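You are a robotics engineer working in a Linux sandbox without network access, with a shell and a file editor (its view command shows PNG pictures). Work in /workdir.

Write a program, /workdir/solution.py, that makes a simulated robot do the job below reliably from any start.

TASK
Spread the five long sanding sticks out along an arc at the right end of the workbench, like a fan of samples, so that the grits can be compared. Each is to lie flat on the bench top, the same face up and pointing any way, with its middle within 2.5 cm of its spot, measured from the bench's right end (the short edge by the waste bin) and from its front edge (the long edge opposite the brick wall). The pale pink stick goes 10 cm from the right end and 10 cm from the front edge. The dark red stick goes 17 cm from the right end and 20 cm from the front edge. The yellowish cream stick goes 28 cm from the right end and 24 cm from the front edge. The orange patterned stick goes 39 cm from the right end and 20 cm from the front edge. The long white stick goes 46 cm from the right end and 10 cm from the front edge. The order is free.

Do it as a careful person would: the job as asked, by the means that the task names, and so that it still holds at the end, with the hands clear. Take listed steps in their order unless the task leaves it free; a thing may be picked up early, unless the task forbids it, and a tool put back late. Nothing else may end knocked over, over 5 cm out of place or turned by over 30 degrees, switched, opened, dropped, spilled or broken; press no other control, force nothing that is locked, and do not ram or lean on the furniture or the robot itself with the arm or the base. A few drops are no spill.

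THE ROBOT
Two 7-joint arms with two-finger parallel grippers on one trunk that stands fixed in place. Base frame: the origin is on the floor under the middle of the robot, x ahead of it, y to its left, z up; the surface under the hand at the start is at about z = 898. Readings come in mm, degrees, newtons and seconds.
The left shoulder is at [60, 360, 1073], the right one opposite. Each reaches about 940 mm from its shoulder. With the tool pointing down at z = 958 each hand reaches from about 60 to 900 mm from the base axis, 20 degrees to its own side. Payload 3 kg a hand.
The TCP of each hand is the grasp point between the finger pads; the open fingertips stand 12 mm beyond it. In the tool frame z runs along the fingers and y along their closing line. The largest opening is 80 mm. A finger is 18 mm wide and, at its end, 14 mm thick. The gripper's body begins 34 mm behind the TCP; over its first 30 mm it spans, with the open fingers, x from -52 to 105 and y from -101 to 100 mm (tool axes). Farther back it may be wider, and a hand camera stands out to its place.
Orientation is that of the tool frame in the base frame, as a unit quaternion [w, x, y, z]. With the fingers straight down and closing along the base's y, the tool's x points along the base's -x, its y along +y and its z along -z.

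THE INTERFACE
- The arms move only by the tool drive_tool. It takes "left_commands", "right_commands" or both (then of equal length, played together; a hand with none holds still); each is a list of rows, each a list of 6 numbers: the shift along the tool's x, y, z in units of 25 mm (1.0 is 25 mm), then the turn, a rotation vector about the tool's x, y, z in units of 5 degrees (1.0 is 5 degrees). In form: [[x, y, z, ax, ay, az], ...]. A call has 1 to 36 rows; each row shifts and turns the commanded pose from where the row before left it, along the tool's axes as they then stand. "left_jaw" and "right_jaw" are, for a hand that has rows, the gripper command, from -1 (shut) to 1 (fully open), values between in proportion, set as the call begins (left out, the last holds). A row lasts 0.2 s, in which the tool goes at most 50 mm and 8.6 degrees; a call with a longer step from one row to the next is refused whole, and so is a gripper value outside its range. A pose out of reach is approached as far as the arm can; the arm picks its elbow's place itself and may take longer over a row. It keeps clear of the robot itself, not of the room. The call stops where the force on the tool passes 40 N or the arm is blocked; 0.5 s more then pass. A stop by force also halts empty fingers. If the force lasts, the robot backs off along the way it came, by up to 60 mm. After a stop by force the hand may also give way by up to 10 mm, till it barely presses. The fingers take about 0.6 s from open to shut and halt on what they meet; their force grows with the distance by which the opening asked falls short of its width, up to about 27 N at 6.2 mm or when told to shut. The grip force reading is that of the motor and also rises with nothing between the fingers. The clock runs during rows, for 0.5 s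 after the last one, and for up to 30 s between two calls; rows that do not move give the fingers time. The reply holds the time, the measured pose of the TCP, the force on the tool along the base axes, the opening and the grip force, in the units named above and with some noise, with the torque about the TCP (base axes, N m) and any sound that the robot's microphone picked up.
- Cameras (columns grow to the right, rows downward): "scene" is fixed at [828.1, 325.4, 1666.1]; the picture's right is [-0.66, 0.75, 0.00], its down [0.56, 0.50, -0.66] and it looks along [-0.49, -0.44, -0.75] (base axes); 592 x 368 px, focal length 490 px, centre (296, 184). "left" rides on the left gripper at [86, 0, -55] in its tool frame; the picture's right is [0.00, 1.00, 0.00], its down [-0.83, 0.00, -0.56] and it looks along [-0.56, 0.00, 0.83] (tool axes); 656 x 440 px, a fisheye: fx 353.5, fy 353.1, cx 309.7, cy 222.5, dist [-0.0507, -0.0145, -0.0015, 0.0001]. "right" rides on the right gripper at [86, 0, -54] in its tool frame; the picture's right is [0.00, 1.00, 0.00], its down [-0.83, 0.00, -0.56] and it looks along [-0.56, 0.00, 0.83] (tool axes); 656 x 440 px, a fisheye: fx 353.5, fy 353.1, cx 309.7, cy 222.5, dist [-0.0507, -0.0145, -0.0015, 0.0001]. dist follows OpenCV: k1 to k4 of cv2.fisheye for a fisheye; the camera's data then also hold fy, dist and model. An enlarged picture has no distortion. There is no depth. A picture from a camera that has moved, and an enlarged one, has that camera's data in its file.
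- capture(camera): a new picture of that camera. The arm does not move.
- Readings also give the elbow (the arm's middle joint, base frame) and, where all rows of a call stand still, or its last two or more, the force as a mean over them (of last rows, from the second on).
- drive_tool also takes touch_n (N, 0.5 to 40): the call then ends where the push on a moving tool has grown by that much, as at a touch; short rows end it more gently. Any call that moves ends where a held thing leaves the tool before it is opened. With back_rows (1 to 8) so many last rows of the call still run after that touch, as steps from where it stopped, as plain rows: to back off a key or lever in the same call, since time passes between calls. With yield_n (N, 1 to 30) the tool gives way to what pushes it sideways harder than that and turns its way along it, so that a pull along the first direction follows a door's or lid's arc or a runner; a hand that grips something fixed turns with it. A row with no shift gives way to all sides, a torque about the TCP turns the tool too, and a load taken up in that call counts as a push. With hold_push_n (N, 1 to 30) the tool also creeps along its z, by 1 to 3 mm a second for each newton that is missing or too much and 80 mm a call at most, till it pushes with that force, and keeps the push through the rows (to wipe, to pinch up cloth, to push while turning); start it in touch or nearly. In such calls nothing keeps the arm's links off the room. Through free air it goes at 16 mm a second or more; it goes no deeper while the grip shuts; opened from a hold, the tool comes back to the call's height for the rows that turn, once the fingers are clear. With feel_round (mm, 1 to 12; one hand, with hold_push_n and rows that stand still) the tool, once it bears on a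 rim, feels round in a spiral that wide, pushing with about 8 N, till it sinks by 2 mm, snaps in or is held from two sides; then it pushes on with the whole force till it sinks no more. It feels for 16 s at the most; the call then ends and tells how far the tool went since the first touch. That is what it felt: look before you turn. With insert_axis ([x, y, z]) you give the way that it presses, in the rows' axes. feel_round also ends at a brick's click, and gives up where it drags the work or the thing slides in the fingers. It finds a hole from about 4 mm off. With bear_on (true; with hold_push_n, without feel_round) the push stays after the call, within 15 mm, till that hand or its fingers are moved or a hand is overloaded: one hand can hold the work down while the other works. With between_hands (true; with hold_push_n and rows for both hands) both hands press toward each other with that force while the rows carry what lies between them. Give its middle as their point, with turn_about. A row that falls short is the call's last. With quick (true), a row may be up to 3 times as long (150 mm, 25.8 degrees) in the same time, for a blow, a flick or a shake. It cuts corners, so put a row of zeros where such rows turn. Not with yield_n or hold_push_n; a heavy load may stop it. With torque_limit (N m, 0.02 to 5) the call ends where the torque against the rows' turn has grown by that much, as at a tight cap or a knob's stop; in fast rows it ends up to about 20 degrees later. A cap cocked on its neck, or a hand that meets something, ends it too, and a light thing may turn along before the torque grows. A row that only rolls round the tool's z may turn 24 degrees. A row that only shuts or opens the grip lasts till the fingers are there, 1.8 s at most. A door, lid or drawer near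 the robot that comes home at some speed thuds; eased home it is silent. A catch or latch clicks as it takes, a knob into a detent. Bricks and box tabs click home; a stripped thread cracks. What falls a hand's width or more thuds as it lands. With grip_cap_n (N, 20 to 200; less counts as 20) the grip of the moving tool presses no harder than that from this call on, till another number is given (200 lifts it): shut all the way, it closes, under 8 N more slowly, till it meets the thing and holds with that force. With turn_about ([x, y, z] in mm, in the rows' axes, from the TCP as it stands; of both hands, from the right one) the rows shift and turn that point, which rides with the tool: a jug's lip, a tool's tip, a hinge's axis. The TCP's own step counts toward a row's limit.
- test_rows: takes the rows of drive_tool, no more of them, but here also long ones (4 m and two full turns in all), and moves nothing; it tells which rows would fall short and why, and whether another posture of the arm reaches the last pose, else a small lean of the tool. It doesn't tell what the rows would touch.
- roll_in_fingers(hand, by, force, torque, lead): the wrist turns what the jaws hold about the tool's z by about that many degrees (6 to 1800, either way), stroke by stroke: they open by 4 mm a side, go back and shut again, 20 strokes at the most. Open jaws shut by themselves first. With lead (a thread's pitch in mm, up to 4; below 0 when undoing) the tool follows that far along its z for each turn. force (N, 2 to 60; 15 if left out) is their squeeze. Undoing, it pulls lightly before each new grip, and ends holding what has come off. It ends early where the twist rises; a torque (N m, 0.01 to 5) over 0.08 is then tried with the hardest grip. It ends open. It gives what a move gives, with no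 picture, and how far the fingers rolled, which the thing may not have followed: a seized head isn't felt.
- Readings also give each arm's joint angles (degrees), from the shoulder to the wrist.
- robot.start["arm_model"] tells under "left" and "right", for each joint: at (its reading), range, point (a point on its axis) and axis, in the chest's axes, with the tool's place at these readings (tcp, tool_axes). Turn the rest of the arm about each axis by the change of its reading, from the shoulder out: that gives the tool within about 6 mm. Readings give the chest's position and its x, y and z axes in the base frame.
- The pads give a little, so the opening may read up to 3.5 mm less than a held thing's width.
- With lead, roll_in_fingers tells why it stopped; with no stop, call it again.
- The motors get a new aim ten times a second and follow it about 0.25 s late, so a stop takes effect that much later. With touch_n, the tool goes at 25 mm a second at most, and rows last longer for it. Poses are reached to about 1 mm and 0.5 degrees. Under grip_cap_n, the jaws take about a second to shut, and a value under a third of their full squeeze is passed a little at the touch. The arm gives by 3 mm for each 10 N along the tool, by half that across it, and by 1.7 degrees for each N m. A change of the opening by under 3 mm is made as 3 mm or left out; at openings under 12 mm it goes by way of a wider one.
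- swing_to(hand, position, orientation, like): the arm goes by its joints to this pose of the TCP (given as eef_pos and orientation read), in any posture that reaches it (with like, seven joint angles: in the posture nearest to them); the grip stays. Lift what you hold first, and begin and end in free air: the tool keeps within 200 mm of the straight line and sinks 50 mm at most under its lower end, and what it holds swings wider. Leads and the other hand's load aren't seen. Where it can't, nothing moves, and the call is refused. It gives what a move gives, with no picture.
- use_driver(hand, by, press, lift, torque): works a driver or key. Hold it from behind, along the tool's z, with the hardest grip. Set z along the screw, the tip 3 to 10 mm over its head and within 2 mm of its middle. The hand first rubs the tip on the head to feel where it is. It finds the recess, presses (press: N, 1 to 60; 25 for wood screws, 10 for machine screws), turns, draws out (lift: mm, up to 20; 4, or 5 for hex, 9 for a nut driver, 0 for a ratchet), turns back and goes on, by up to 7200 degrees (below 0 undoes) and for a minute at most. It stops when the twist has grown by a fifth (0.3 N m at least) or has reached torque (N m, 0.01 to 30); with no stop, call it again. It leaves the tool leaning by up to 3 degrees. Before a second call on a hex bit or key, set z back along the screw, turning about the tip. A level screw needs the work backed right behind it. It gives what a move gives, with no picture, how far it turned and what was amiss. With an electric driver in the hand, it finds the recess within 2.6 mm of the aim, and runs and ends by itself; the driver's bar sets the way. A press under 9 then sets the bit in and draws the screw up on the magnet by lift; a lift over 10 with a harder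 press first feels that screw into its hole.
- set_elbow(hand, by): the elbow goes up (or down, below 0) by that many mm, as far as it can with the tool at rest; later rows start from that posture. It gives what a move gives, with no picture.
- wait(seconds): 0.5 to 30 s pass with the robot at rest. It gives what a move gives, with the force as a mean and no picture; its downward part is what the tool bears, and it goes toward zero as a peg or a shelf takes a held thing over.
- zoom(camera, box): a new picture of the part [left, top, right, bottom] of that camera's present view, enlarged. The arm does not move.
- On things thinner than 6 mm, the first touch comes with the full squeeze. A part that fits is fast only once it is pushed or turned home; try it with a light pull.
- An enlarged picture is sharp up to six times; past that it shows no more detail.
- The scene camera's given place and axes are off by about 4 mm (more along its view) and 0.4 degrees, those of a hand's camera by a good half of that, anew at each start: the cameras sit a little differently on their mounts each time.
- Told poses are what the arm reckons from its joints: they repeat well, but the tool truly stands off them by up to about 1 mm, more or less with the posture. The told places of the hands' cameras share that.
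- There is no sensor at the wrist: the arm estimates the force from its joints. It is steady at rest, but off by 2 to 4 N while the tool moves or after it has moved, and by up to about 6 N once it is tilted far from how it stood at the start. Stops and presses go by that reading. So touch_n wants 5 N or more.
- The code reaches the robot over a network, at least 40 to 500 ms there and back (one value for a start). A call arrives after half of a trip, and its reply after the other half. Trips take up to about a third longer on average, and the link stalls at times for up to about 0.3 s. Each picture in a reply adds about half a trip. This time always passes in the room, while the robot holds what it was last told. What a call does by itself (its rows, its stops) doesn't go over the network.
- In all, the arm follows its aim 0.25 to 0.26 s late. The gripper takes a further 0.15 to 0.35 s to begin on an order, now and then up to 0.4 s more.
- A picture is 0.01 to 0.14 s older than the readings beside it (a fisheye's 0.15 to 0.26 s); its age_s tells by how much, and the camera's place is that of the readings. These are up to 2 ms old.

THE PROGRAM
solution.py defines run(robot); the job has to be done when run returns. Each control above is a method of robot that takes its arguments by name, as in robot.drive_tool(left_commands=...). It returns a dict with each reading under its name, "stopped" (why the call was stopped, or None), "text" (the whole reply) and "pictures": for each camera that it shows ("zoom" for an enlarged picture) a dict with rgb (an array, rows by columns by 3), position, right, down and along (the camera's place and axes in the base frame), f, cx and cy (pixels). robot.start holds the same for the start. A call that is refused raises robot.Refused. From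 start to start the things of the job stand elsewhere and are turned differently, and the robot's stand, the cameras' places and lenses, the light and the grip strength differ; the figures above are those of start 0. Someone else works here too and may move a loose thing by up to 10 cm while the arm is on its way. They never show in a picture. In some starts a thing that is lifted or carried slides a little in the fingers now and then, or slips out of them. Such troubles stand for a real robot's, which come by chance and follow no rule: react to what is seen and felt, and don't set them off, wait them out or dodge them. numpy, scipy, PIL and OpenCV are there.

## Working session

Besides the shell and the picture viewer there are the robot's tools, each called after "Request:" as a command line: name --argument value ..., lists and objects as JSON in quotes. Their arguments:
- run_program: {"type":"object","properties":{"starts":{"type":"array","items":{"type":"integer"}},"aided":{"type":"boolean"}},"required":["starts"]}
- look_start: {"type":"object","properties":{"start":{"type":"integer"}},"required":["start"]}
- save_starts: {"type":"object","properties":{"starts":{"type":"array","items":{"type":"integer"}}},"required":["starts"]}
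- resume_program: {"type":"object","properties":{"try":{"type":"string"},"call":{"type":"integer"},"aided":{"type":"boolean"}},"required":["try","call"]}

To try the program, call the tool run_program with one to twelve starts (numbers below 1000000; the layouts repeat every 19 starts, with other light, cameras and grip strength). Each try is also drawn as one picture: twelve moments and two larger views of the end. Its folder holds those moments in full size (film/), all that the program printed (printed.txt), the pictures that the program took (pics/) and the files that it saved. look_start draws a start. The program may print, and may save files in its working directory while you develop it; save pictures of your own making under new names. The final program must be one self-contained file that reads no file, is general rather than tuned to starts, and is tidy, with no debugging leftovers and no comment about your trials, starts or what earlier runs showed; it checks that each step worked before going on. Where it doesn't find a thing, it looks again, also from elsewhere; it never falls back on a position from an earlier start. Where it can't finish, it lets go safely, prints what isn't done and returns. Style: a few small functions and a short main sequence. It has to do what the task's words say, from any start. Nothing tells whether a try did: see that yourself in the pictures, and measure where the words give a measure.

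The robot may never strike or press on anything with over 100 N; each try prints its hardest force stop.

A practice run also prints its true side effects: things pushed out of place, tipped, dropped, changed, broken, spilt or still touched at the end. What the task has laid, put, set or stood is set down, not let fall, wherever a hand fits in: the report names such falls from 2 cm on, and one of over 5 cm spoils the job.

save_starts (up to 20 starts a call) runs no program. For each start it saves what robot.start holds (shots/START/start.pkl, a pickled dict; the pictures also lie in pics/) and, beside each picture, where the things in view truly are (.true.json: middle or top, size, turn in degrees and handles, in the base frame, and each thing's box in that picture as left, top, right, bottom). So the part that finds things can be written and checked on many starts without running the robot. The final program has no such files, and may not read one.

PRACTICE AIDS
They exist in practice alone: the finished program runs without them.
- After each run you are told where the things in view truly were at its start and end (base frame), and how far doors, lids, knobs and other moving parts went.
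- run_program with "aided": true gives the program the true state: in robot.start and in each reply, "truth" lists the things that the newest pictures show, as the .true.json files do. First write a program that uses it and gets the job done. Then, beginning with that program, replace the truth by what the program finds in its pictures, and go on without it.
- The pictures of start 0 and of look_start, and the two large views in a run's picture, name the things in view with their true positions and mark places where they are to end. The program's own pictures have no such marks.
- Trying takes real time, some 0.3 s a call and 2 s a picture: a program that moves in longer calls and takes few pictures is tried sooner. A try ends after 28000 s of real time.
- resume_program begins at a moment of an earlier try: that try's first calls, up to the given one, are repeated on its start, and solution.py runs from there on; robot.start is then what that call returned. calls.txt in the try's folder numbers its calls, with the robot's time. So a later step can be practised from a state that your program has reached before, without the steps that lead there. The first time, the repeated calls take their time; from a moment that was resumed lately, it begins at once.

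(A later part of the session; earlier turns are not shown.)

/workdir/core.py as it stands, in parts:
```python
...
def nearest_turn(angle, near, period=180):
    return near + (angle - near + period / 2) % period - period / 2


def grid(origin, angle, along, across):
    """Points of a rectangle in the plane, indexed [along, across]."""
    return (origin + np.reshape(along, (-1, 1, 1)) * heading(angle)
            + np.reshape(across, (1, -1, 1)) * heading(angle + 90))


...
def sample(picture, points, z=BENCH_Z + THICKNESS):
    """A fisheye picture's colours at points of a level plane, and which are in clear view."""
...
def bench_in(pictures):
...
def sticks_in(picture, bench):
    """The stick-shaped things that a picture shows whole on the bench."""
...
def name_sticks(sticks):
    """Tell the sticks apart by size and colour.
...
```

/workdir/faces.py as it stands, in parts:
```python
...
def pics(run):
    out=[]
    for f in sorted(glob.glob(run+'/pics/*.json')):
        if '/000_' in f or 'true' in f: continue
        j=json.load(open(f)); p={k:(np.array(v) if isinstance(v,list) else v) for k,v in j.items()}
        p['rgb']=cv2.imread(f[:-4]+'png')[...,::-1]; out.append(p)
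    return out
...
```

Request:
run_program --starts '[209,210,211,212,213,214,215,216,217,218]'

```text
start 209: the program ran to its end; ended at 217 s after 102 calls; force stops 0; side effects: none; picture: runs/015_start209/film.png
truly, at the start (base frame, mm): pink sanding stick middle [243.0, -144.0, 899.0], turned -90.0 degrees; workbench middle [682.0, 850.0, 449.0], turned -90.0 degrees; red sanding stick middle [647.0, -280.0, 899.0], turned -90.0 degrees; cream sanding stick middle [587.0, -286.0, 899.0], turned -90.0 degrees; patterned sanding stick middle [660.0, -88.0, 899.0], turned -90.0 degrees; white sanding stick middle [590.0, -88.0, 899.0], turned -90.0 degrees; copper parts bag middle [612.0, 165.0, 904.0]; black pigment tub middle [534.0, 211.0, 922.0], turned -90.0 degrees; grey parts bag middle [631.0, 245.0, 904.0]; large parts bag middle [762.0, 179.0, 903.0]; amber lens bag middle [639.0, 286.0, 918.0]; red glue tube middle [654.0, 316.0, 909.0], turned -73.0 degrees; red glue tube cap middle [647.0, 342.0, 909.0], turned -73.0 degrees; scale rule middle [860.0, 155.0, 906.0], turned -76.0 degrees; hand drill grip middle [597.0, 359.0, 914.0], turned -86.0 degrees; window mask sheet middle [761.0, 362.0, 948.0], its own corners [[710.0, 454.0, 946.0], [692.0, 281.0, 945.0], [813.0, 269.0, 946.0], [831.0, 442.0, 945.0]], 100% lying open
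truly, at the end (base frame, mm): pink sanding stick middle [315.0, -248.0, 899.0], turned -74.0 degrees; workbench middle [682.0, 850.0, 449.0], turned -90.0 degrees; red sanding stick middle [416.0, -178.0, 899.0], turned -36.0 degrees; cream sanding stick middle [453.0, -68.0, 899.0], turned 180.0 degrees; patterned sanding stick middle [413.0, 42.0, 899.0], turned -144.0 degrees; white sanding stick middle [314.0, 111.0, 899.0], turned -106.0 degrees; model holder stand middle [560.0, 358.0, 930.0], turned -90.0 degrees; computer mouse middle [611.0, 513.0, 918.0], turned -78.0 degrees; hand drill grip middle [597.0, 359.0, 914.0], turned -86.0 degrees; parts tray middle [350.0, 650.0, 907.0], turned -90.0 degrees; black paint jar cap middle [662.0, 423.0, 939.0], turned -165.0 degrees; short sanding stick middle [627.0, 420.0, 901.0], turned -33.0 degrees; strip of black tape middle [549.0, 639.0, 900.0], turned -90.0 degrees; black paint jar middle [662.0, 423.0, 922.0], turned -165.0 degrees; black pigment tub middle [534.0, 211.0, 922.0], turned -90.0 degrees; red glue tube cap middle [647.0, 342.0, 909.0], turned -73.0 degrees
truly, parts that move: nipper handle turns from 0 (shut) to 16 (open) degrees: -0 at the start, -0 to -0 on the way, -0 at the end
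All five sticks lie on their spots.

start 210: the program ran to its end; ended at 191 s after 100 calls; force stops 0; side effects: none; picture: runs/015_start210/film.png
truly, at the start (base frame, mm): pink sanding stick middle [422.0, -62.0, 899.0], turned -90.0 degrees; workbench middle [732.0, 950.0, 449.0], turned -90.0 degrees; red sanding stick middle [729.0, -172.0, 899.0], turned -90.0 degrees; cream sanding stick middle [627.0, -168.0, 899.0], turned -90.0 degrees; patterned sanding stick middle [710.0, 14.0, 899.0], turned -90.0 degrees; white sanding stick middle [640.0, 14.0, 899.0], turned -90.0 degrees; copper parts bag middle [662.0, 265.0, 904.0]; black pigment tub middle [584.0, 311.0, 922.0], turned -90.0 degrees; grey parts bag middle [681.0, 345.0, 904.0]; amber lens bag middle [689.0, 386.0, 918.0]; large parts bag middle [812.0, 279.0, 903.0]; red glue tube middle [704.0, 416.0, 909.0], turned -73.0 degrees; red glue tube cap middle [697.0, 442.0, 909.0], turned -73.0 degrees; hand drill grip middle [647.0, 459.0, 914.0], turned -86.0 degrees; model holder stand middle [610.0, 458.0, 930.0], turned -90.0 degrees; scale rule middle [910.0, 255.0, 906.0], turned -76.0 degrees
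truly, at the end (base frame, mm): pink sanding stick middle [363.0, -152.0, 899.0], turned -75.0 degrees; workbench middle [732.0, 950.0, 449.0], turned -90.0 degrees; red sanding stick middle [462.0, -83.0, 899.0], turned -36.0 degrees; cream sanding stick middle [504.0, 26.0, 899.0], turned 180.0 degrees; patterned sanding stick middle [465.0, 138.0, 899.0], turned -144.0 degrees; white sanding stick middle [363.0, 208.0, 899.0], turned -106.0 degrees; model holder stand middle [610.0, 458.0, 930.0], turned -90.0 degrees; black pigment tub middle [584.0, 311.0, 922.0], turned -90.0 degrees; hand drill grip middle [647.0, 459.0, 914.0], turned -86.0 degrees; window insert middle [649.0, 548.0, 901.0], turned -19.0 degrees; window insert middle [659.0, 547.0, 901.0], turned -7.0 degrees; amber lens bag middle [689.0, 386.0, 918.0]; window insert middle [669.0, 543.0, 901.0], turned -63.0 degrees; short sanding stick middle [677.0, 520.0, 901.0], turned -33.0 degrees; black paint jar cap middle [712.0, 523.0, 939.0], turned -165.0 degrees; red glue tube cap middle [697.0, 442.0, 909.0], turned -73.0 degrees
All five sticks lie on their spots.

start 211: the program ran to its end; ended at 195 s after 100 calls; force stops 0; side effects: none; picture: runs/015_start211/film.png
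truly, at the start (base frame, mm): pink sanding stick middle [493.0, -123.0, 899.0], turned -90.0 degrees; workbench middle [732.0, 900.0, 449.0], turned -90.0 degrees; red sanding stick middle [710.0, -234.0, 899.0], turned -90.0 degrees; cream sanding stick middle [656.0, -218.0, 899.0], turned -90.0 degrees; patterned sanding stick middle [728.0, -50.0, 899.0], turned -90.0 degrees; white sanding stick middle [640.0, -44.0, 899.0], turned -90.0 degrees; black pigment tub middle [584.0, 261.0, 922.0], turned -90.0 degrees; copper parts bag middle [662.0, 215.0, 904.0]; grey parts bag middle [681.0, 295.0, 904.0]; amber lens bag middle [689.0, 336.0, 918.0]; model holder stand middle [610.0, 408.0, 930.0], turned -90.0 degrees; hand drill grip middle [647.0, 409.0, 914.0], turned -86.0 degrees; red glue tube middle [704.0, 366.0, 909.0], turned -73.0 degrees; red glue tube cap middle [697.0, 392.0, 909.0], turned -73.0 degrees; large parts bag middle [812.0, 229.0, 903.0]; red bottle tip middle [730.0, 423.0, 903.0], turned -109.0 degrees
truly, at the end (base frame, mm): pink sanding stick middle [364.0, -201.0, 899.0], turned -74.0 degrees; workbench middle [732.0, 900.0, 449.0], turned -90.0 degrees; red sanding stick middle [464.0, -131.0, 899.0], turned -36.0 degrees; cream sanding stick middle [504.0, -22.0, 899.0], turned 0.0 degrees; patterned sanding stick middle [464.0, 89.0, 899.0], turned -144.0 degrees; white sanding stick middle [365.0, 159.0, 899.0], turned -106.0 degrees; model holder stand middle [610.0, 408.0, 930.0], turned -90.0 degrees; hand drill grip middle [647.0, 409.0, 914.0], turned -86.0 degrees; black pigment tub middle [584.0, 261.0, 922.0], turned -90.0 degrees; parts tray middle [400.0, 700.0, 907.0], turned -90.0 degrees; computer mouse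 middle [661.0, 563.0, 918.0], turned -78.0 degrees; short sanding stick middle [677.0, 470.0, 901.0], turned -33.0 degrees; black paint jar cap middle [712.0, 473.0, 939.0], turned -165.0 degrees; red glue tube cap middle [697.0, 392.0, 909.0], turned -73.0 degrees; black paint jar middle [712.0, 473.0, 922.0], turned -165.0 degrees; amber lens bag middle [689.0, 336.0, 918.0]
All five sticks lie on their spots.

start 212: the program ran to its end; ended at 192 s after 100 calls; force stops 0; side effects: none; picture: runs/015_start212/film.png
truly, at the start (base frame, mm): pink sanding stick middle [303.0, -129.0, 899.0], turned -90.0 degrees; workbench middle [733.0, 850.0, 449.0], turned -90.0 degrees; red sanding stick middle [721.0, -266.0, 899.0], turned -90.0 degrees; cream sanding stick middle [659.0, -252.0, 899.0], turned -90.0 degrees; patterned sanding stick middle [730.0, -91.0, 899.0], turned -90.0 degrees; white sanding stick middle [642.0, -52.0, 899.0], turned -90.0 degrees; black pigment tub middle [584.0, 211.0, 922.0], turned -90.0 degrees; copper parts bag middle [663.0, 165.0, 904.0]; grey parts bag middle [681.0, 244.0, 904.0]; amber lens bag middle [689.0, 286.0, 918.0]; model holder stand middle [611.0, 358.0, 930.0], turned -90.0 degrees; red glue tube middle [704.0, 316.0, 909.0], turned -73.0 degrees; hand drill grip middle [647.0, 359.0, 914.0], turned -86.0 degrees; red glue tube cap middle [697.0, 342.0, 909.0], turned -73.0 degrees; large parts bag middle [812.0, 179.0, 903.0]; red bottle tip middle [730.0, 373.0, 903.0], turned -109.0 degrees
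truly, at the end (base frame, mm): pink sanding stick middle [359.0, -248.0, 899.0], turned -74.0 degrees; workbench middle [733.0, 850.0, 449.0], turned -90.0 degrees; red sanding stick middle [458.0, -179.0, 899.0], turned -36.0 degrees; cream sanding stick middle [504.0, -71.0, 899.0], turned 180.0 degrees; patterned sanding stick middle [463.0, 42.0, 899.0], turned -144.0 degrees; white sanding stick middle [361.0, 113.0, 899.0], turned -106.0 degrees; model holder stand middle [611.0, 358.0, 930.0], turned -90.0 degrees; parts tray middle [400.0, 650.0, 907.0], turned -90.0 degrees; hand drill grip middle [647.0, 359.0, 914.0], turned -86.0 degrees; computer mouse middle [661.0, 513.0, 918.0], turned -78.0 degrees; strip of black tape middle [599.0, 639.0, 900.0], turned -90.0 degrees; black paint jar cap middle [712.0, 423.0, 939.0], turned -165.0 degrees; short sanding stick middle [677.0, 420.0, 901.0], turned -33.0 degrees; black pigment tub middle [584.0, 211.0, 922.0], turned -90.0 degrees; black paint jar middle [712.0, 423.0, 922.0], turned -165.0 degrees; red glue tube cap middle [697.0, 342.0, 909.0], turned -73.0 degrees
All five sticks lie on their spots.

start 213: the program ran to its end; ended at 212 s after 102 calls; force stops 0; side effects: none; picture: runs/015_start213/film.png
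truly, at the start (base frame, mm): pink sanding stick middle [479.0, -21.0, 899.0], turned -90.0 degrees; workbench middle [783.0, 900.0, 449.0], turned -90.0 degrees; red sanding stick middle [760.0, -164.0, 899.0], turned -90.0 degrees; cream sanding stick middle [676.0, -164.0, 899.0], turned -90.0 degrees; patterned sanding stick middle [760.0, 26.0, 899.0], turned -90.0 degrees; white sanding stick middle [690.0, 26.0, 899.0], turned -90.0 degrees; black pigment tub middle [634.0, 261.0, 922.0], turned -90.0 degrees; copper parts bag middle [713.0, 215.0, 904.0]; grey parts bag middle [731.0, 294.0, 904.0]; amber lens bag middle [739.0, 336.0, 918.0]; red glue tube middle [754.0, 366.0, 909.0], turned -73.0 degrees; large parts bag middle [862.0, 229.0, 903.0]; model holder stand middle [661.0, 408.0, 930.0], turned -90.0 degrees; hand drill grip middle [697.0, 409.0, 914.0], turned -86.0 degrees; red glue tube cap middle [747.0, 392.0, 909.0], turned -73.0 degrees; red bottle tip middle [780.0, 423.0, 903.0], turned -109.0 degrees
truly, at the end (base frame, mm): pink sanding stick middle [412.0, -199.0, 899.0], turned -74.0 degrees; workbench middle [783.0, 900.0, 449.0], turned -90.0 degrees; red sanding stick middle [510.0, -128.0, 899.0], turned -36.0 degrees; cream sanding stick middle [555.0, -21.0, 899.0], turned 180.0 degrees; patterned sanding stick middle [509.0, 86.0, 899.0], turned -144.0 degrees; white sanding stick middle [414.0, 163.0, 899.0], turned -106.0 degrees; model holder stand middle [661.0, 408.0, 930.0], turned -90.0 degrees; parts tray middle [450.0, 700.0, 907.0], turned -90.0 degrees; black pigment tub middle [634.0, 261.0, 922.0], turned -90.0 degrees; hand drill grip middle [697.0, 409.0, 914.0], turned -86.0 degrees; computer mouse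 middle [711.0, 563.0, 918.0], turned -78.0 degrees; short sanding stick middle [727.0, 470.0, 901.0], turned -33.0 degrees; black paint jar cap middle [762.0, 473.0, 939.0], turned -165.0 degrees; red glue tube cap middle [747.0, 392.0, 909.0], turned -73.0 degrees; strip of black tape middle [649.0, 689.0, 900.0], turned -90.0 degrees; amber lens bag middle [739.0, 336.0, 918.0]
All five sticks lie on their spots.

start 214: the program ran to its end; ended at 205 s after 100 calls; force stops 0; side effects: none; picture: runs/015_start214/film.png
truly, at the start (base frame, mm): pink sanding stick middle [490.0, -50.0, 899.0], turned -90.0 degrees; workbench middle [782.0, 900.0, 449.0], turned -90.0 degrees; red sanding stick middle [754.0, -182.0, 899.0], turned -90.0 degrees; cream sanding stick middle [690.0, -169.0, 899.0], turned -90.0 degrees; patterned sanding stick middle [760.0, 21.0, 899.0], turned -90.0 degrees; white sanding stick middle [673.0, 13.0, 899.0], turned -90.0 degrees; black pigment tub middle [634.0, 261.0, 922.0], turned -90.0 degrees; copper parts bag middle [712.0, 215.0, 904.0]; grey parts bag middle [731.0, 295.0, 904.0]; model holder stand middle [660.0, 408.0, 930.0], turned -90.0 degrees; amber lens bag middle [739.0, 336.0, 918.0]; hand drill grip middle [697.0, 409.0, 914.0], turned -86.0 degrees; red glue tube middle [754.0, 366.0, 909.0], turned -73.0 degrees; red glue tube cap middle [747.0, 392.0, 909.0], turned -73.0 degrees; large parts bag middle [862.0, 229.0, 903.0]; red bottle tip middle [780.0, 423.0, 903.0], turned -109.0 degrees
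truly, at the end (base frame, mm): pink sanding stick middle [412.0, -200.0, 899.0], turned -75.0 degrees; workbench middle [782.0, 900.0, 449.0], turned -90.0 degrees; red sanding stick middle [511.0, -129.0, 899.0], turned -36.0 degrees; cream sanding stick middle [555.0, -22.0, 899.0], turned 180.0 degrees; patterned sanding stick middle [515.0, 90.0, 899.0], turned -144.0 degrees; white sanding stick middle [414.0, 161.0, 899.0], turned -106.0 degrees; model holder stand middle [660.0, 408.0, 930.0], turned -90.0 degrees; parts tray middle [450.0, 700.0, 907.0], turned -90.0 degrees; black pigment tub middle [634.0, 261.0, 922.0], turned -90.0 degrees; hand drill grip middle [697.0, 409.0, 914.0], turned -86.0 degrees; computer mouse middle [711.0, 563.0, 918.0], turned -78.0 degrees; short sanding stick middle [727.0, 470.0, 901.0], turned -33.0 degrees; black paint jar cap middle [762.0, 473.0, 939.0], turned -165.0 degrees; red glue tube cap middle [747.0, 392.0, 909.0], turned -73.0 degrees; strip of black tape middle [649.0, 689.0, 900.0], turned -90.0 degrees; amber lens bag middle [739.0, 336.0, 918.0]
All five sticks lie on their spots.

start 215: the program ran to its end; ended at 230 s after 111 calls; force stops 0; side effects: none; picture: runs/015_start215/film.png
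truly, at the start (base frame, mm): pink sanding stick middle [302.0, -140.0, 899.0], turned -90.0 degrees; workbench middle [732.0, 850.0, 449.0], turned -90.0 degrees; red sanding stick middle [710.0, -274.0, 899.0], turned -90.0 degrees; cream sanding stick middle [651.0, -284.0, 899.0], turned -90.0 degrees; patterned sanding stick middle [725.0, -67.0, 899.0], turned -90.0 degrees; white sanding stick middle [650.0, -63.0, 899.0], turned -90.0 degrees; black pigment tub middle [584.0, 211.0, 922.0], turned -90.0 degrees; copper parts bag middle [662.0, 165.0, 904.0]; grey parts bag middle [681.0, 245.0, 904.0]; amber lens bag middle [689.0, 286.0, 918.0]; red glue tube middle [704.0, 316.0, 909.0], turned -73.0 degrees; model holder stand middle [610.0, 358.0, 930.0], turned -90.0 degrees; hand drill grip middle [647.0, 359.0, 914.0], turned -86.0 degrees; red glue tube cap middle [697.0, 342.0, 909.0], turned -73.0 degrees; large parts bag middle [812.0, 179.0, 903.0]; red bottle tip middle [730.0, 373.0, 903.0], turned -109.0 degrees
truly, at the end (base frame, mm): pink sanding stick middle [365.0, -253.0, 899.0], turned -74.0 degrees; workbench middle [732.0, 850.0, 449.0], turned -90.0 degrees; red sanding stick middle [465.0, -183.0, 899.0], turned -36.0 degrees; cream sanding stick middle [505.0, -72.0, 899.0], turned 180.0 degrees; patterned sanding stick middle [465.0, 38.0, 899.0], turned -144.0 degrees; white sanding stick middle [365.0, 108.0, 899.0], turned -106.0 degrees; model holder stand middle [610.0, 358.0, 930.0], turned -90.0 degrees; parts tray middle [400.0, 650.0, 907.0], turned -90.0 degrees; window insert middle [649.0, 448.0, 901.0], turned -19.0 degrees; hand drill grip middle [647.0, 359.0, 914.0], turned -86.0 degrees; computer mouse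 middle [661.0, 513.0, 918.0], turned -78.0 degrees; window insert middle [659.0, 447.0, 901.0], turned -7.0 degrees; window insert middle [669.0, 443.0, 901.0], turned -63.0 degrees; strip of black tape middle [599.0, 639.0, 900.0], turned -90.0 degrees; black paint jar cap middle [712.0, 423.0, 939.0], turned -165.0 degrees; short sanding stick middle [677.0, 420.0, 901.0], turned -33.0 degrees
The pink stick: the fingers did not come down on the bench
All five sticks lie on their spots.

start 216: the program ran to its end; ended at 223 s after 115 calls; force stops 0; side effects: none; picture: runs/015_start216/film.png
truly, at the start (base frame, mm): pink sanding stick middle [300.0, -40.0, 899.0], turned -90.0 degrees; workbench middle [733.0, 900.0, 449.0], turned -90.0 degrees; red sanding stick middle [704.0, -178.0, 899.0], turned -90.0 degrees; cream sanding stick middle [628.0, -168.0, 899.0], turned -90.0 degrees; patterned sanding stick middle [710.0, 30.0, 899.0], turned -90.0 degrees; white sanding stick middle [640.0, 30.0, 899.0], turned -90.0 degrees; black pigment tub middle [584.0, 261.0, 922.0], turned -90.0 degrees; copper parts bag middle [663.0, 215.0, 904.0]; grey parts bag middle [681.0, 294.0, 904.0]; amber lens bag middle [689.0, 336.0, 918.0]; model holder stand middle [611.0, 408.0, 930.0], turned -90.0 degrees; red glue tube middle [704.0, 366.0, 909.0], turned -73.0 degrees; hand drill grip middle [647.0, 409.0, 914.0], turned -86.0 degrees; large parts bag middle [812.0, 229.0, 903.0]; red glue tube cap middle [697.0, 392.0, 909.0], turned -73.0 degrees; red bottle tip middle [730.0, 423.0, 903.0], turned -109.0 degrees
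truly, at the end (base frame, mm): pink sanding stick middle [366.0, -197.0, 899.0], turned -74.0 degrees; workbench middle [733.0, 900.0, 449.0], turned -90.0 degrees; red sanding stick middle [465.0, -127.0, 899.0], turned -36.0 degrees; cream sanding stick middle [505.0, -17.0, 899.0], turned 0.0 degrees; patterned sanding stick middle [464.0, 93.0, 899.0], turned -144.0 degrees; white sanding stick middle [365.0, 162.0, 899.0], turned -106.0 degrees; model holder stand middle [611.0, 408.0, 930.0], turned -90.0 degrees; hand drill grip middle [647.0, 409.0, 914.0], turned -86.0 degrees; black pigment tub middle [584.0, 261.0, 922.0], turned -90.0 degrees; parts tray middle [400.0, 700.0, 907.0], turned -90.0 degrees; computer mouse middle [661.0, 563.0, 918.0], turned -78.0 degrees; black paint jar cap middle [712.0, 473.0, 939.0], turned -165.0 degrees; short sanding stick middle [677.0, 470.0, 901.0], turned -33.0 degrees; red glue tube cap middle [697.0, 392.0, 909.0], turned -73.0 degrees; amber lens bag middle [689.0, 336.0, 918.0]; black paint jar middle [712.0, 473.0, 922.0], turned -165.0 degrees
The white stick: it is not in the fingers
All five sticks lie on their spots.

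start 217: the program ran to its end; ended at 279 s after 114 calls; force stops 0; side effects: none; picture: runs/015_start217/film.png
truly, at the start (base frame, mm): pink sanding stick middle [392.0, -21.0, 899.0], turned -90.0 degrees; workbench middle [683.0, 950.0, 449.0], turned -90.0 degrees; red sanding stick middle [668.0, -158.0, 899.0], turned -90.0 degrees; cream sanding stick middle [603.0, -153.0, 899.0], turned -90.0 degrees; patterned sanding stick middle [660.0, 26.0, 899.0], turned -90.0 degrees; white sanding stick middle [590.0, 26.0, 899.0], turned -90.0 degrees; copper parts bag middle [613.0, 265.0, 904.0]; black pigment tub middle [534.0, 311.0, 922.0], turned -90.0 degrees; grey parts bag middle [631.0, 344.0, 904.0]; amber lens bag middle [639.0, 386.0, 918.0]; large parts bag middle [762.0, 279.0, 903.0]; red glue tube middle [654.0, 416.0, 909.0], turned -73.0 degrees; red glue tube cap middle [647.0, 442.0, 909.0], turned -73.0 degrees; hand drill grip middle [597.0, 459.0, 914.0], turned -86.0 degrees; model holder stand middle [561.0, 458.0, 930.0], turned -90.0 degrees; window mask sheet middle [761.0, 461.0, 948.0], its own corners [[710.0, 554.0, 946.0], [692.0, 381.0, 945.0], [813.0, 369.0, 946.0], [831.0, 542.0, 945.0]], 100% lying open
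truly, at the end (base frame, mm): pink sanding stick middle [315.0, -148.0, 899.0], turned -74.0 degrees; workbench middle [683.0, 950.0, 449.0], turned -90.0 degrees; red sanding stick middle [414.0, -77.0, 899.0], turned -36.0 degrees; cream sanding stick middle [453.0, 32.0, 899.0], turned 0.0 degrees; patterned sanding stick middle [416.0, 143.0, 899.0], turned -144.0 degrees; white sanding stick middle [316.0, 213.0, 899.0], turned -106.0 degrees; model holder stand middle [561.0, 458.0, 930.0], turned -90.0 degrees; black pigment tub middle [534.0, 311.0, 922.0], turned -90.0 degrees; hand drill grip middle [597.0, 459.0, 914.0], turned -86.0 degrees; window insert middle [600.0, 548.0, 901.0], turned -19.0 degrees; window insert middle [610.0, 547.0, 901.0], turned -7.0 degrees; black paint jar cap middle [662.0, 523.0, 939.0], turned -165.0 degrees; amber lens bag middle [639.0, 386.0, 918.0]; short sanding stick middle [627.0, 520.0, 901.0], turned -33.0 degrees; window insert middle [620.0, 542.0, 901.0], turned -63.0 degrees; red glue tube cap middle [647.0, 442.0, 909.0], turned -73.0 degrees
The cream stick: stopped in row 8 (right hand): the held thing left the tool; the commanded pose is now the measured one
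All five sticks lie on their spots.

start 218: the program ran to its end; ended at 199 s after 100 calls; force stops 0; side effects: none; picture: runs/015_start218/film.png
truly, at the start (base frame, mm): pink sanding stick middle [327.0, -79.0, 899.0], turned -90.0 degrees; workbench middle [733.0, 900.0, 449.0], turned -90.0 degrees; red sanding stick middle [710.0, -224.0, 899.0], turned -90.0 degrees; cream sanding stick middle [640.0, -224.0, 899.0], turned -90.0 degrees; patterned sanding stick middle [710.0, -34.0, 899.0], turned -90.0 degrees; white sanding stick middle [625.0, -47.0, 899.0], turned -90.0 degrees; black pigment tub middle [584.0, 261.0, 922.0], turned -90.0 degrees; copper parts bag middle [663.0, 215.0, 904.0]; grey parts bag middle [681.0, 294.0, 904.0]; amber lens bag middle [689.0, 336.0, 918.0]; model holder stand middle [611.0, 408.0, 930.0], turned -90.0 degrees; red glue tube middle [704.0, 366.0, 909.0], turned -73.0 degrees; hand drill grip middle [647.0, 409.0, 914.0], turned -86.0 degrees; large parts bag middle [812.0, 229.0, 903.0]; red glue tube cap middle [697.0, 392.0, 909.0], turned -73.0 degrees; red bottle tip middle [730.0, 423.0, 903.0], turned -109.0 degrees
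truly, at the end (base frame, mm): pink sanding stick middle [371.0, -207.0, 899.0], turned -74.0 degrees; workbench middle [733.0, 900.0, 449.0], turned -90.0 degrees; red sanding stick middle [473.0, -135.0, 899.0], turned -36.0 degrees; cream sanding stick middle [504.0, -21.0, 899.0], turned 180.0 degrees; patterned sanding stick middle [465.0, 84.0, 899.0], turned -144.0 degrees; white sanding stick middle [368.0, 154.0, 899.0], turned -106.0 degrees; model holder stand middle [611.0, 408.0, 930.0], turned -90.0 degrees; hand drill grip middle [647.0, 409.0, 914.0], turned -86.0 degrees; black pigment tub middle [584.0, 261.0, 922.0], turned -90.0 degrees; parts tray middle [400.0, 700.0, 907.0], turned -90.0 degrees; computer mouse middle [661.0, 563.0, 918.0], turned -78.0 degrees; short sanding stick middle [677.0, 470.0, 901.0], turned -33.0 degrees; black paint jar cap middle [712.0, 473.0, 939.0], turned -165.0 degrees; red glue tube cap middle [697.0, 392.0, 909.0], turned -73.0 degrees; black paint jar middle [712.0, 473.0, 922.0], turned -165.0 degrees; amber lens bag middle [689.0, 336.0, 918.0]
All five sticks lie on their spots.
```

```bash
cd /workdir && ls runs/015_start215 && cat > measure.py <<'EOF'
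import sys, numpy as np
G = dict(pink=(100,100), red=(200,170), cream=(240,280), patterned=(200,390), white=(100,460))
def report(data):
    for s,(b,*p) in data.items():
        o = np.array([b[0]-467.5, b[1]-1200])
        e = [np.linalg.norm(np.array(q)-o-G[n]) for n,q in zip(G,p)]
        print(s, s%19, np.round(e,1), 'max', round(max(e),1))
if __name__ == '__main__':
    report({
209:[(682,850),(315,-248),(416,-178),(453,-68),(413,42),(314,111)],
210:[(732,950),(363,-152),(462,-83),(504,26),(465,138),(363,208)],
211:[(732,900),(364,-201),(464,-131),(504,-22),(464,89),(365,159)],
212:[(733,850),(359,-248),(458,-179),(504,-71),(463,42),(361,113)],
213:[(783,900),(412,-199),(510,-128),(555,-21),(509,86),(414,163)],
214:[(782,900),(412,-200),(511,-129),(555,-22),(515,90),(414,161)],
215:[(732,850),(365,-253),(465,-183),(505,-72),(465,38),(365,108)],
216:[(733,900),(366,-197),(465,-127),(505,-17),(464,93),(365,162)],
217:[(683,950),(315,-148),(414,-77),(453,32),(416,143),(316,213)],
218:[(733,900),(371,-207),(473,-135),(504,-21),(465,84),(368,154)],
})
EOF
python3 measure.py; for s in 215 216 217; do echo == $s; cat runs/015_start$s/printed.txt; done; head -60 runs/015_start215/calls.txt | cut -c1-200
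```

```text
calls.txt
film
film.png
pics
printed.txt
solution.py
209 0 [2.1 2.5 2.5 2.5 1.1] max 2.5
210 1 [2.5 3.9 4.  2.1 2.5] max 4.0
211 2 [1.1 1.1 2.1 1.1 1.1] max 2.1
212 3 [6.8 7.6 1.8 3.2 5.4] max 7.6
213 4 [3.6 5.9 1.1 7.6 3.4] max 7.6
214 5 [2.5 3.6 2.1 0.5 1.1] max 3.6
215 6 [3.  3.  2.1 2.1 2.1] max 3.0
216 7 [3.  3.  3.  3.4 2.1] max 3.4
217 8 [2.1 3.4 3.2 3.  3. ] max 3.4
218 9 [8.9 9.  1.8 6.  6.5] max 9.0
== 215
The pink stick: the fingers did not come down on the bench
All five sticks lie on their spots.
== 216
The white stick: it is not in the fingers
All five sticks lie on their spots.
== 217
The cream stick: stopped in row 8 (right hand): the held thing left the tool; the commanded pose is now the measured one
All five sticks lie on their spots.
1 3.3 s drive_tool
2 6.4 s drive_tool
3 6.7 s capture
4 9.2 s drive_tool
5 9.5 s capture
6 11.8 s drive_tool
7 12.1 s capture
8 17.3 s drive_tool
9 17.6 s capture
10 20.6 s drive_tool
11 20.9 s capture
12 22.7 s test_rows
13 26.5 s drive_tool
14 26.8 s capture
15 29.1 s drive_tool
16 30.7 s drive_tool
17 33.2 s drive_tool
18 35.0 s drive_tool
19 39.4 s drive_tool
20 39.6 s capture
21 42.8 s drive_tool
22 43.0 s capture
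23 44.6 s test_rows
24 48.5 s drive_tool
25 48.8 s capture
26 51.2 s drive_tool
27 52.8 s drive_tool
28 55.9 s drive_tool
29 57.9 s drive_tool
30 59.5 s drive_tool
31 61.2 s drive_tool
32 62.6 s drive_tool
33 65.0 s drive_tool
34 66.7 s drive_tool
35 68.5 s drive_tool
36 73.5 s drive_tool
37 73.8 s capture
38 76.9 s drive_tool
39 77.2 s capture
40 78.6 s test_rows
41 82.4 s drive_tool
42 82.7 s capture
43 85.3 s drive_tool
44 86.9 s drive_tool
45 90.1 s drive_tool
46 92.1 s drive_tool
47 93.7 s drive_tool
48 98.0 s drive_tool
49 99.2 s drive_tool
50 102.2 s drive_tool
51 104.2 s drive_tool
52 106.0 s drive_tool
53 110.3 s drive_tool
54 110.6 s capture
55 113.9 s drive_tool
56 114.2 s capture
57 115.6 s test_rows
58 119.3 s drive_tool
59 119.6 s capture
60 122.0 s drive_tool
```

View /workdir/runs/015_start215/film.png

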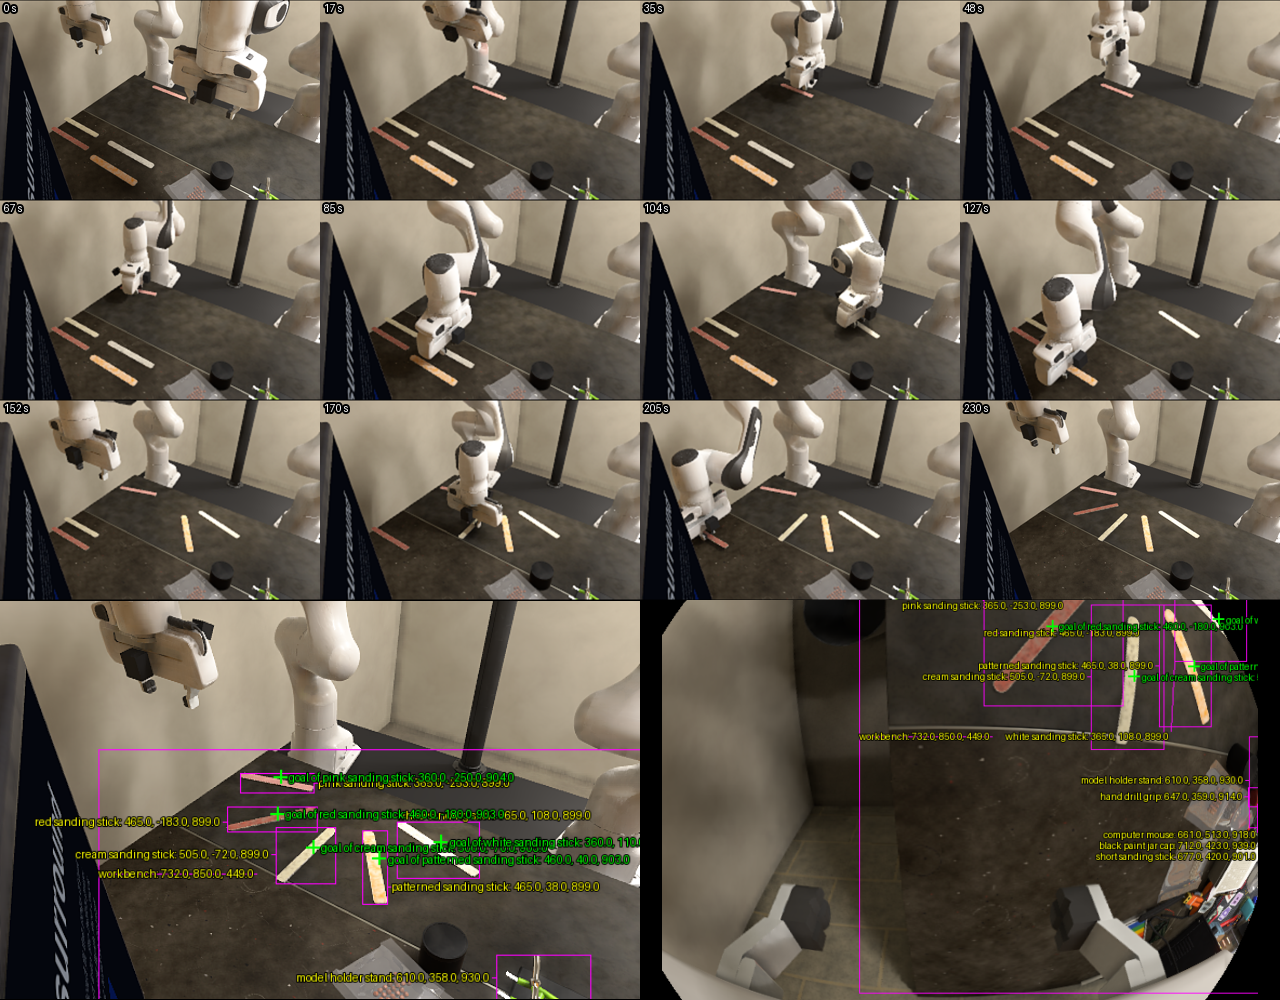

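```bash
cd /workdir && ls runs/015_start215/pics | head -30; cat devtail.py; cat moves.py; cat faces.py
```

```text
000_left.json
000_left.png
000_right.json
000_right.png
000_scene.json
000_scene.png
004_right.json
004_right.png
006_right.json
006_right.png
009_right.json
009_right.png
012_right.json
012_right.png
014_right.json
014_right.png
018_right.json
018_right.png
026_right.json
026_right.png
029_right.json
029_right.png
033_right.json
033_right.png
049_right.json
049_right.png
051_right.json
051_right.png
055_right.json
055_right.png


# ---- development logging
import builtins as _b, pickle as _pk
_log = open('log.txt', 'w')
def _L(*a):
    _b.print(*a, file=_log, flush=True)
def _fmt(s): return '(%.1f %.1f a%.1f L%.0f W%.1f c%.2f %.2f)' % (*s.middle, s.angle, s.length, s.width, *s.colour)
_pics = []
_drive = Arms.drive
def _d(self, hand, rows, opening=None, **o):
    ok = _drive(self, hand, rows, opening, **o); r = self.readings
    _L('    t%.1f' % r['t'], hand, ' '.join('%.1f' % v for v in self.pose(hand)), 'F', r[hand+'_force'], 'o', r[hand+'_opening'], r[hand+'_gripper_force'], (r['stopped'] or '')[:90], [k + ':' + str(v) for k, v in r.items() if 'sound' in k or 'hear' in k] or '')
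    return ok
Arms.drive = _d
_reach = Arms.reaches
def _r(self, hand, poses):
    ok = _reach(self, hand, poses)
    if not ok: _L('  UNREACHED', hand, np.round(poses).tolist(), self.robot.test_rows(**{f"{hand}_commands": self.rows(hand, poses, 150)})['text'][:300])
    return ok
Arms.reaches = _r
def _wrap(name, show):
    f = globals()[name]
    def g(*a, **k):
        out = f(*a, **k); show(out, *a); return out
    globals()[name] = g
_wrap('find_bench', lambda o, *a: _L('bench', o))
_wrap('sticks_in', lambda o, *a: _L('  seen', *map(_fmt, o)))
_wrap('survey', lambda o, *a: _L('survey', *[n + _fmt(s) for n, s in o.items()]))
_wrap('choose_hand', lambda o, *a: _L('  hand', o))
_wrap('pick_up', lambda o, *a: _L('  picked', a[3]))
_names = {}
_wrap('survey', lambda o, *a: _names.update({id(s): n for n, s in o.items()}))
def _step(fn):
    f = globals()[fn]
    def g(arms, stick, *a):
        name = _names[id(stick)]
        _L('== move' if fn == 'move_stick' else '== move', name)
        try: f(arms, stick, *a)
        except StepFailed as e:
            _L('== FAILED', name, e); raise
        if fn == 'make_room': _L('  SHOVED')
    globals()[fn] = g
_step('move_stick'); _step('make_room')
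import sys,re
for f in sys.argv[1:]:
    print('---',f); t=open(f+'/log.txt').read(); t=t[t.find('scrambled'):] if 'scrambled' in t else t
    out=[]
    for l in t.split('\n'):
        l=l.strip().replace('np.float64','')
        if l.startswith('survey'): sv={m[0]:m[1] for m in re.findall(r'(\w+)\((\S+ \S+ a\S+)',l)}
        elif l.startswith('== move'):
            cur=l.split()[2]; o={'red':'cream','cream':'red','white':'patterned','patterned':'white','pink':'pink'}[cur]
            out.append(f'{cur} {sv.get(cur)} | {o} {sv.get(o)} :')
        elif l.startswith(('== F','picked','SHOVED','hand')) and out: out[-1]+=' '+(l[:12] if l.startswith('hand') else l[:50])
    last=None
    for x in out:
        if 'no room' in x and last and 'no room' in last: continue
        print(x); last=x
import sys,re,glob,json,cv2,numpy as np, core as S
def pics(run):
    out=[]
    for f in sorted(glob.glob(run+'/pics/*.json')):
        if '/000_' in f or 'true' in f: continue
        j=json.load(open(f)); p={k:(np.array(v) if isinstance(v,list) else v) for k,v in j.items()}
        p['rgb']=cv2.imread(f[:-4]+'png')[...,::-1]; out.append(p)
    return out
if __name__=='__main__':
    rows=[]
    for run in sorted(sum([glob.glob(a) for a in sys.argv[1:]],[])):
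        P=pics(run); L=open(run+'/log.txt').read().split('\n')
        n=sum(l.startswith('  seen') for l in L); P=P[-n:]; k=-1; cur=None; per={}; sv=None
        for l in L:
            if l.startswith('survey'): sv=l
            if l.startswith('  seen'):
                k+=1
                if cur:
                    x,y,a=map(float,re.search(cur+r'\((\S+) (\S+) a(\S+)',sv).groups())
                    st=S.fit_stick(P[k],np.array([x,y]),a)
                    im=S.sample(P[k],S.grid(st.middle,st.angle,np.arange(-95,95,.5),np.arange(-14,14,.5)))[0].transpose(1,0,2)
                    m=im[14:-14,40:-40].mean((0,1)); im=np.clip((im-m)*2.5+m*170/m.max(),0,255)
                    per.setdefault(cur,[]).append(im); cur=None
            if l.startswith('== move'): cur=l.split()[2]
        for nme,v in per.items():
            if len(v)>1:
                r=np.hstack((v+[v[0]*0]*3)[:3]).astype('uint8').copy(); cv2.putText(r,run[-3:]+nme,(0,10),0,.4,(0,255,0)); rows.append(r)
    cv2.imwrite('faces.png',np.vstack(rows)[...,::-1])
```

```bash
cd /workdir && cat > replay.py <<'EOF'
import sys, numpy as np, cv2, core as S
from faces import pics
# what each saved picture shows, and the face of every stick in each close look
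for run in sys.argv[1:]:
    P = pics(run); bench = S.bench_in(P[:3]); print(run, bench)
    for k,p in enumerate(P[3:],3):
        st = S.sticks_in(p, bench); nm = S.name_sticks(st) if st else {}
        print(' ', k, 'cam z %.0f'%p['position'][2], *['%s(%.0f %.0f a%.0f)'%(n[:3],*s.middle,s.angle%180) for n,s in nm.items()])
EOF
python3 replay.py runs/015_start215 runs/015_start216 runs/015_start217
```

```text
runs/015_start215 Frame(origin=array([ 265., -352.]), angle=0)
  3 cam z 1275 pin(301 -143 a90)
  4 cam z 1219 whi(650 -65 a90) red(710 -277 a90) pat(726 -69 a90) cre(651 -287 a90)
  5 cam z 1105 pin(304 -139 a90)
  6 cam z 1275 pin(317 -194 a90)
  7 cam z 1219 whi(650 -65 a90) red(710 -277 a90) pat(725 -69 a90) cre(651 -287 a90)
  8 cam z 1104 pin(320 -190 a90)
  9 cam z 1274 pin(365 -256 a106)
  10 cam z 1219 whi(650 -66 a90) red(710 -278 a90) pat(725 -69 a90) cre(652 -287 a90)
  11 cam z 1105 whi(652 -63 a90) pat(727 -67 a90)
  12 cam z 1276 pin(365 -256 a106) whi(365 106 a74)
  13 cam z 1220 red(710 -278 a90) pat(725 -69 a90) cre(651 -287 a90)
  14 cam z 1105 pat(727 -66 a90)
  15 cam z 1276 pin(365 -256 a106) whi(365 106 a74) pat(465 36 a36)
  16 cam z 1219 red(710 -278 a90) cre(652 -287 a90)
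  17 cam z 1103 pin(363 -251 a106) cre(653 -284 a90)
  18 cam z 1275 pin(364 -256 a106) whi(365 106 a74) pat(465 36 a36)
  19 cam z 1219 red(710 -277 a90)
  20 cam z 1234 red(710 -277 a90) cre(505 -74 a180)
  21 cam z 1105 red(712 -274 a90)
  22 cam z 1275 pin(365 -256 a106) whi(365 106 a74) red(465 -185 a144) pat(465 36 a36)
  23 cam z 1220
  24 cam z 1234 cre(505 -74 a180)
runs/015_start216 Frame(origin=array([ 265., -297.]), angle=0)
  3 cam z 1274 pin(300 -38 a90)
  4 cam z 1218 whi(640 31 a90) red(704 -177 a90) pat(709 31 a90) cre(628 -167 a90)
  5 cam z 1104 pin(299 -39 a90)
  6 cam z 1274 pin(366 -196 a106)
  7 cam z 1219 whi(640 31 a90) red(704 -176 a90) pat(709 31 a90) cre(628 -167 a90)
  8 cam z 1103 whi(639 31 a90) pat(709 31 a90)
  9 cam z 1274 pin(366 -196 a106)
  10 cam z 1219 whi(572 23 a87) red(704 -176 a90) pat(709 31 a90) cre(628 -167 a90)
  11 cam z 1104 whi(571 23 a87) pat(709 31 a90)
  12 cam z 1274 pin(366 -196 a106) whi(363 164 a75)
  13 cam z 1218 red(704 -177 a90) pat(709 31 a90) cre(628 -167 a90)
  14 cam z 1102 pat(712 30 a90)
  15 cam z 1274 pin(366 -196 a106) whi(364 165 a74) pat(463 95 a36)
  16 cam z 1220 red(704 -177 a90) cre(629 -167 a90)
  17 cam z 1105 red(703 -178 a90) cre(627 -168 a90)
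  18 cam z 1275 pin(366 -196 a106) whi(364 164 a74) pat(464 95 a36)
  19 cam z 1217 red(704 -177 a90)
  20 cam z 1235 red(703 -176 a90) cre(505 -16 a0)
  21 cam z 1103 red(703 -179 a90)
  22 cam z 1275 pin(366 -196 a106) whi(365 163 a74) red(464 -126 a144) pat(464 94 a36)
  23 cam z 1219
  24 cam z 1233 cre(504 -17 a0)
runs/015_start217 Frame(origin=array([ 215., -248.]), angle=0)
  3 cam z 1274 pin(391 -21 a90)
  4 cam z 1220 whi(589 26 a90) red(666 -157 a90) pat(658 26 a90) cre(602 -152 a90)
  5 cam z 1104 pin(392 -22 a90)
  6 cam z 1273 pin(314 -146 a106)
  7 cam z 1220 whi(589 26 a90) red(667 -157 a90) pat(659 26 a90) cre(602 -152 a90)
  8 cam z 1104 whi(590 25 a90) pat(659 25 a90)
  9 cam z 1275 pin(314 -146 a106) whi(315 213 a74)
  10 cam z 1219 red(666 -157 a90) pat(658 26 a90) cre(602 -152 a90)
  11 cam z 1104 pat(660 25 a90)
  12 cam z 1276 pin(314 -146 a106) whi(315 213 a74) pat(414 143 a36)
  13 cam z 1218 red(666 -157 a90) cre(602 -151 a90)
  14 cam z 1105 red(668 -160 a90) cre(603 -154 a90)
  15 cam z 1273 pin(314 -146 a106) whi(315 213 a75) pat(414 143 a36)
  16 cam z 1219 red(666 -156 a90) cre(548 -84 a122)
  17 cam z 1104 cre(550 -87 a122)
  18 cam z 1273 pin(314 -146 a106) whi(315 213 a74) pat(414 143 a36)
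  19 cam z 1219 red(666 -157 a90)
  20 cam z 1234 red(665 -157 a90) cre(452 32 a180)
  21 cam z 1103 red(668 -160 a90)
  22 cam z 1274 pin(314 -146 a106) whi(315 213 a74) red(412 -76 a144) pat(414 142 a36)
  23 cam z 1219
  24 cam z 1235 cre(452 32 a180)
```

```bash
cd /workdir && cat > faces2.py <<'EOF'
import sys, numpy as np, cv2, core as S
from faces import pics
# args: run:name ; every close look at that stick, rectified, side by side
rows=[]
for arg in sys.argv[1:]:
    run,name=arg.split(':'); P=pics(run); bench=S.bench_in(P[:3]); ims=[]
    for k,p in enumerate(P[3:],3):
        if p['position'][2]>1150: continue
        st=S.sticks_in(p,bench); nm=S.name_sticks(st) if st else {}
        if name in nm and np.linalg.norm(nm[name].middle-p['position'][:2])<110:
            s=nm[name]; a=S.nearest_turn(s.angle,90)
            im=S.sample(p,S.grid(s.middle,a,np.arange(-95,95,.25),np.arange(-14,14,.25)))[0].transpose(1,0,2)
            m=im[28:-28,80:-80].mean((0,1)); im=np.clip((im-m)*3+m*170/m.max(),0,255).astype('uint8').copy()
            cv2.putText(im,'%s %s %d'%(run[-3:],name,k),(0,12),0,.45,(0,255,0)); rows.append(im)
cv2.imwrite('faces.png',np.vstack(rows)[...,::-1])
EOF
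python3 faces2.py runs/015_start217:cream
```

```text
(no output)
```

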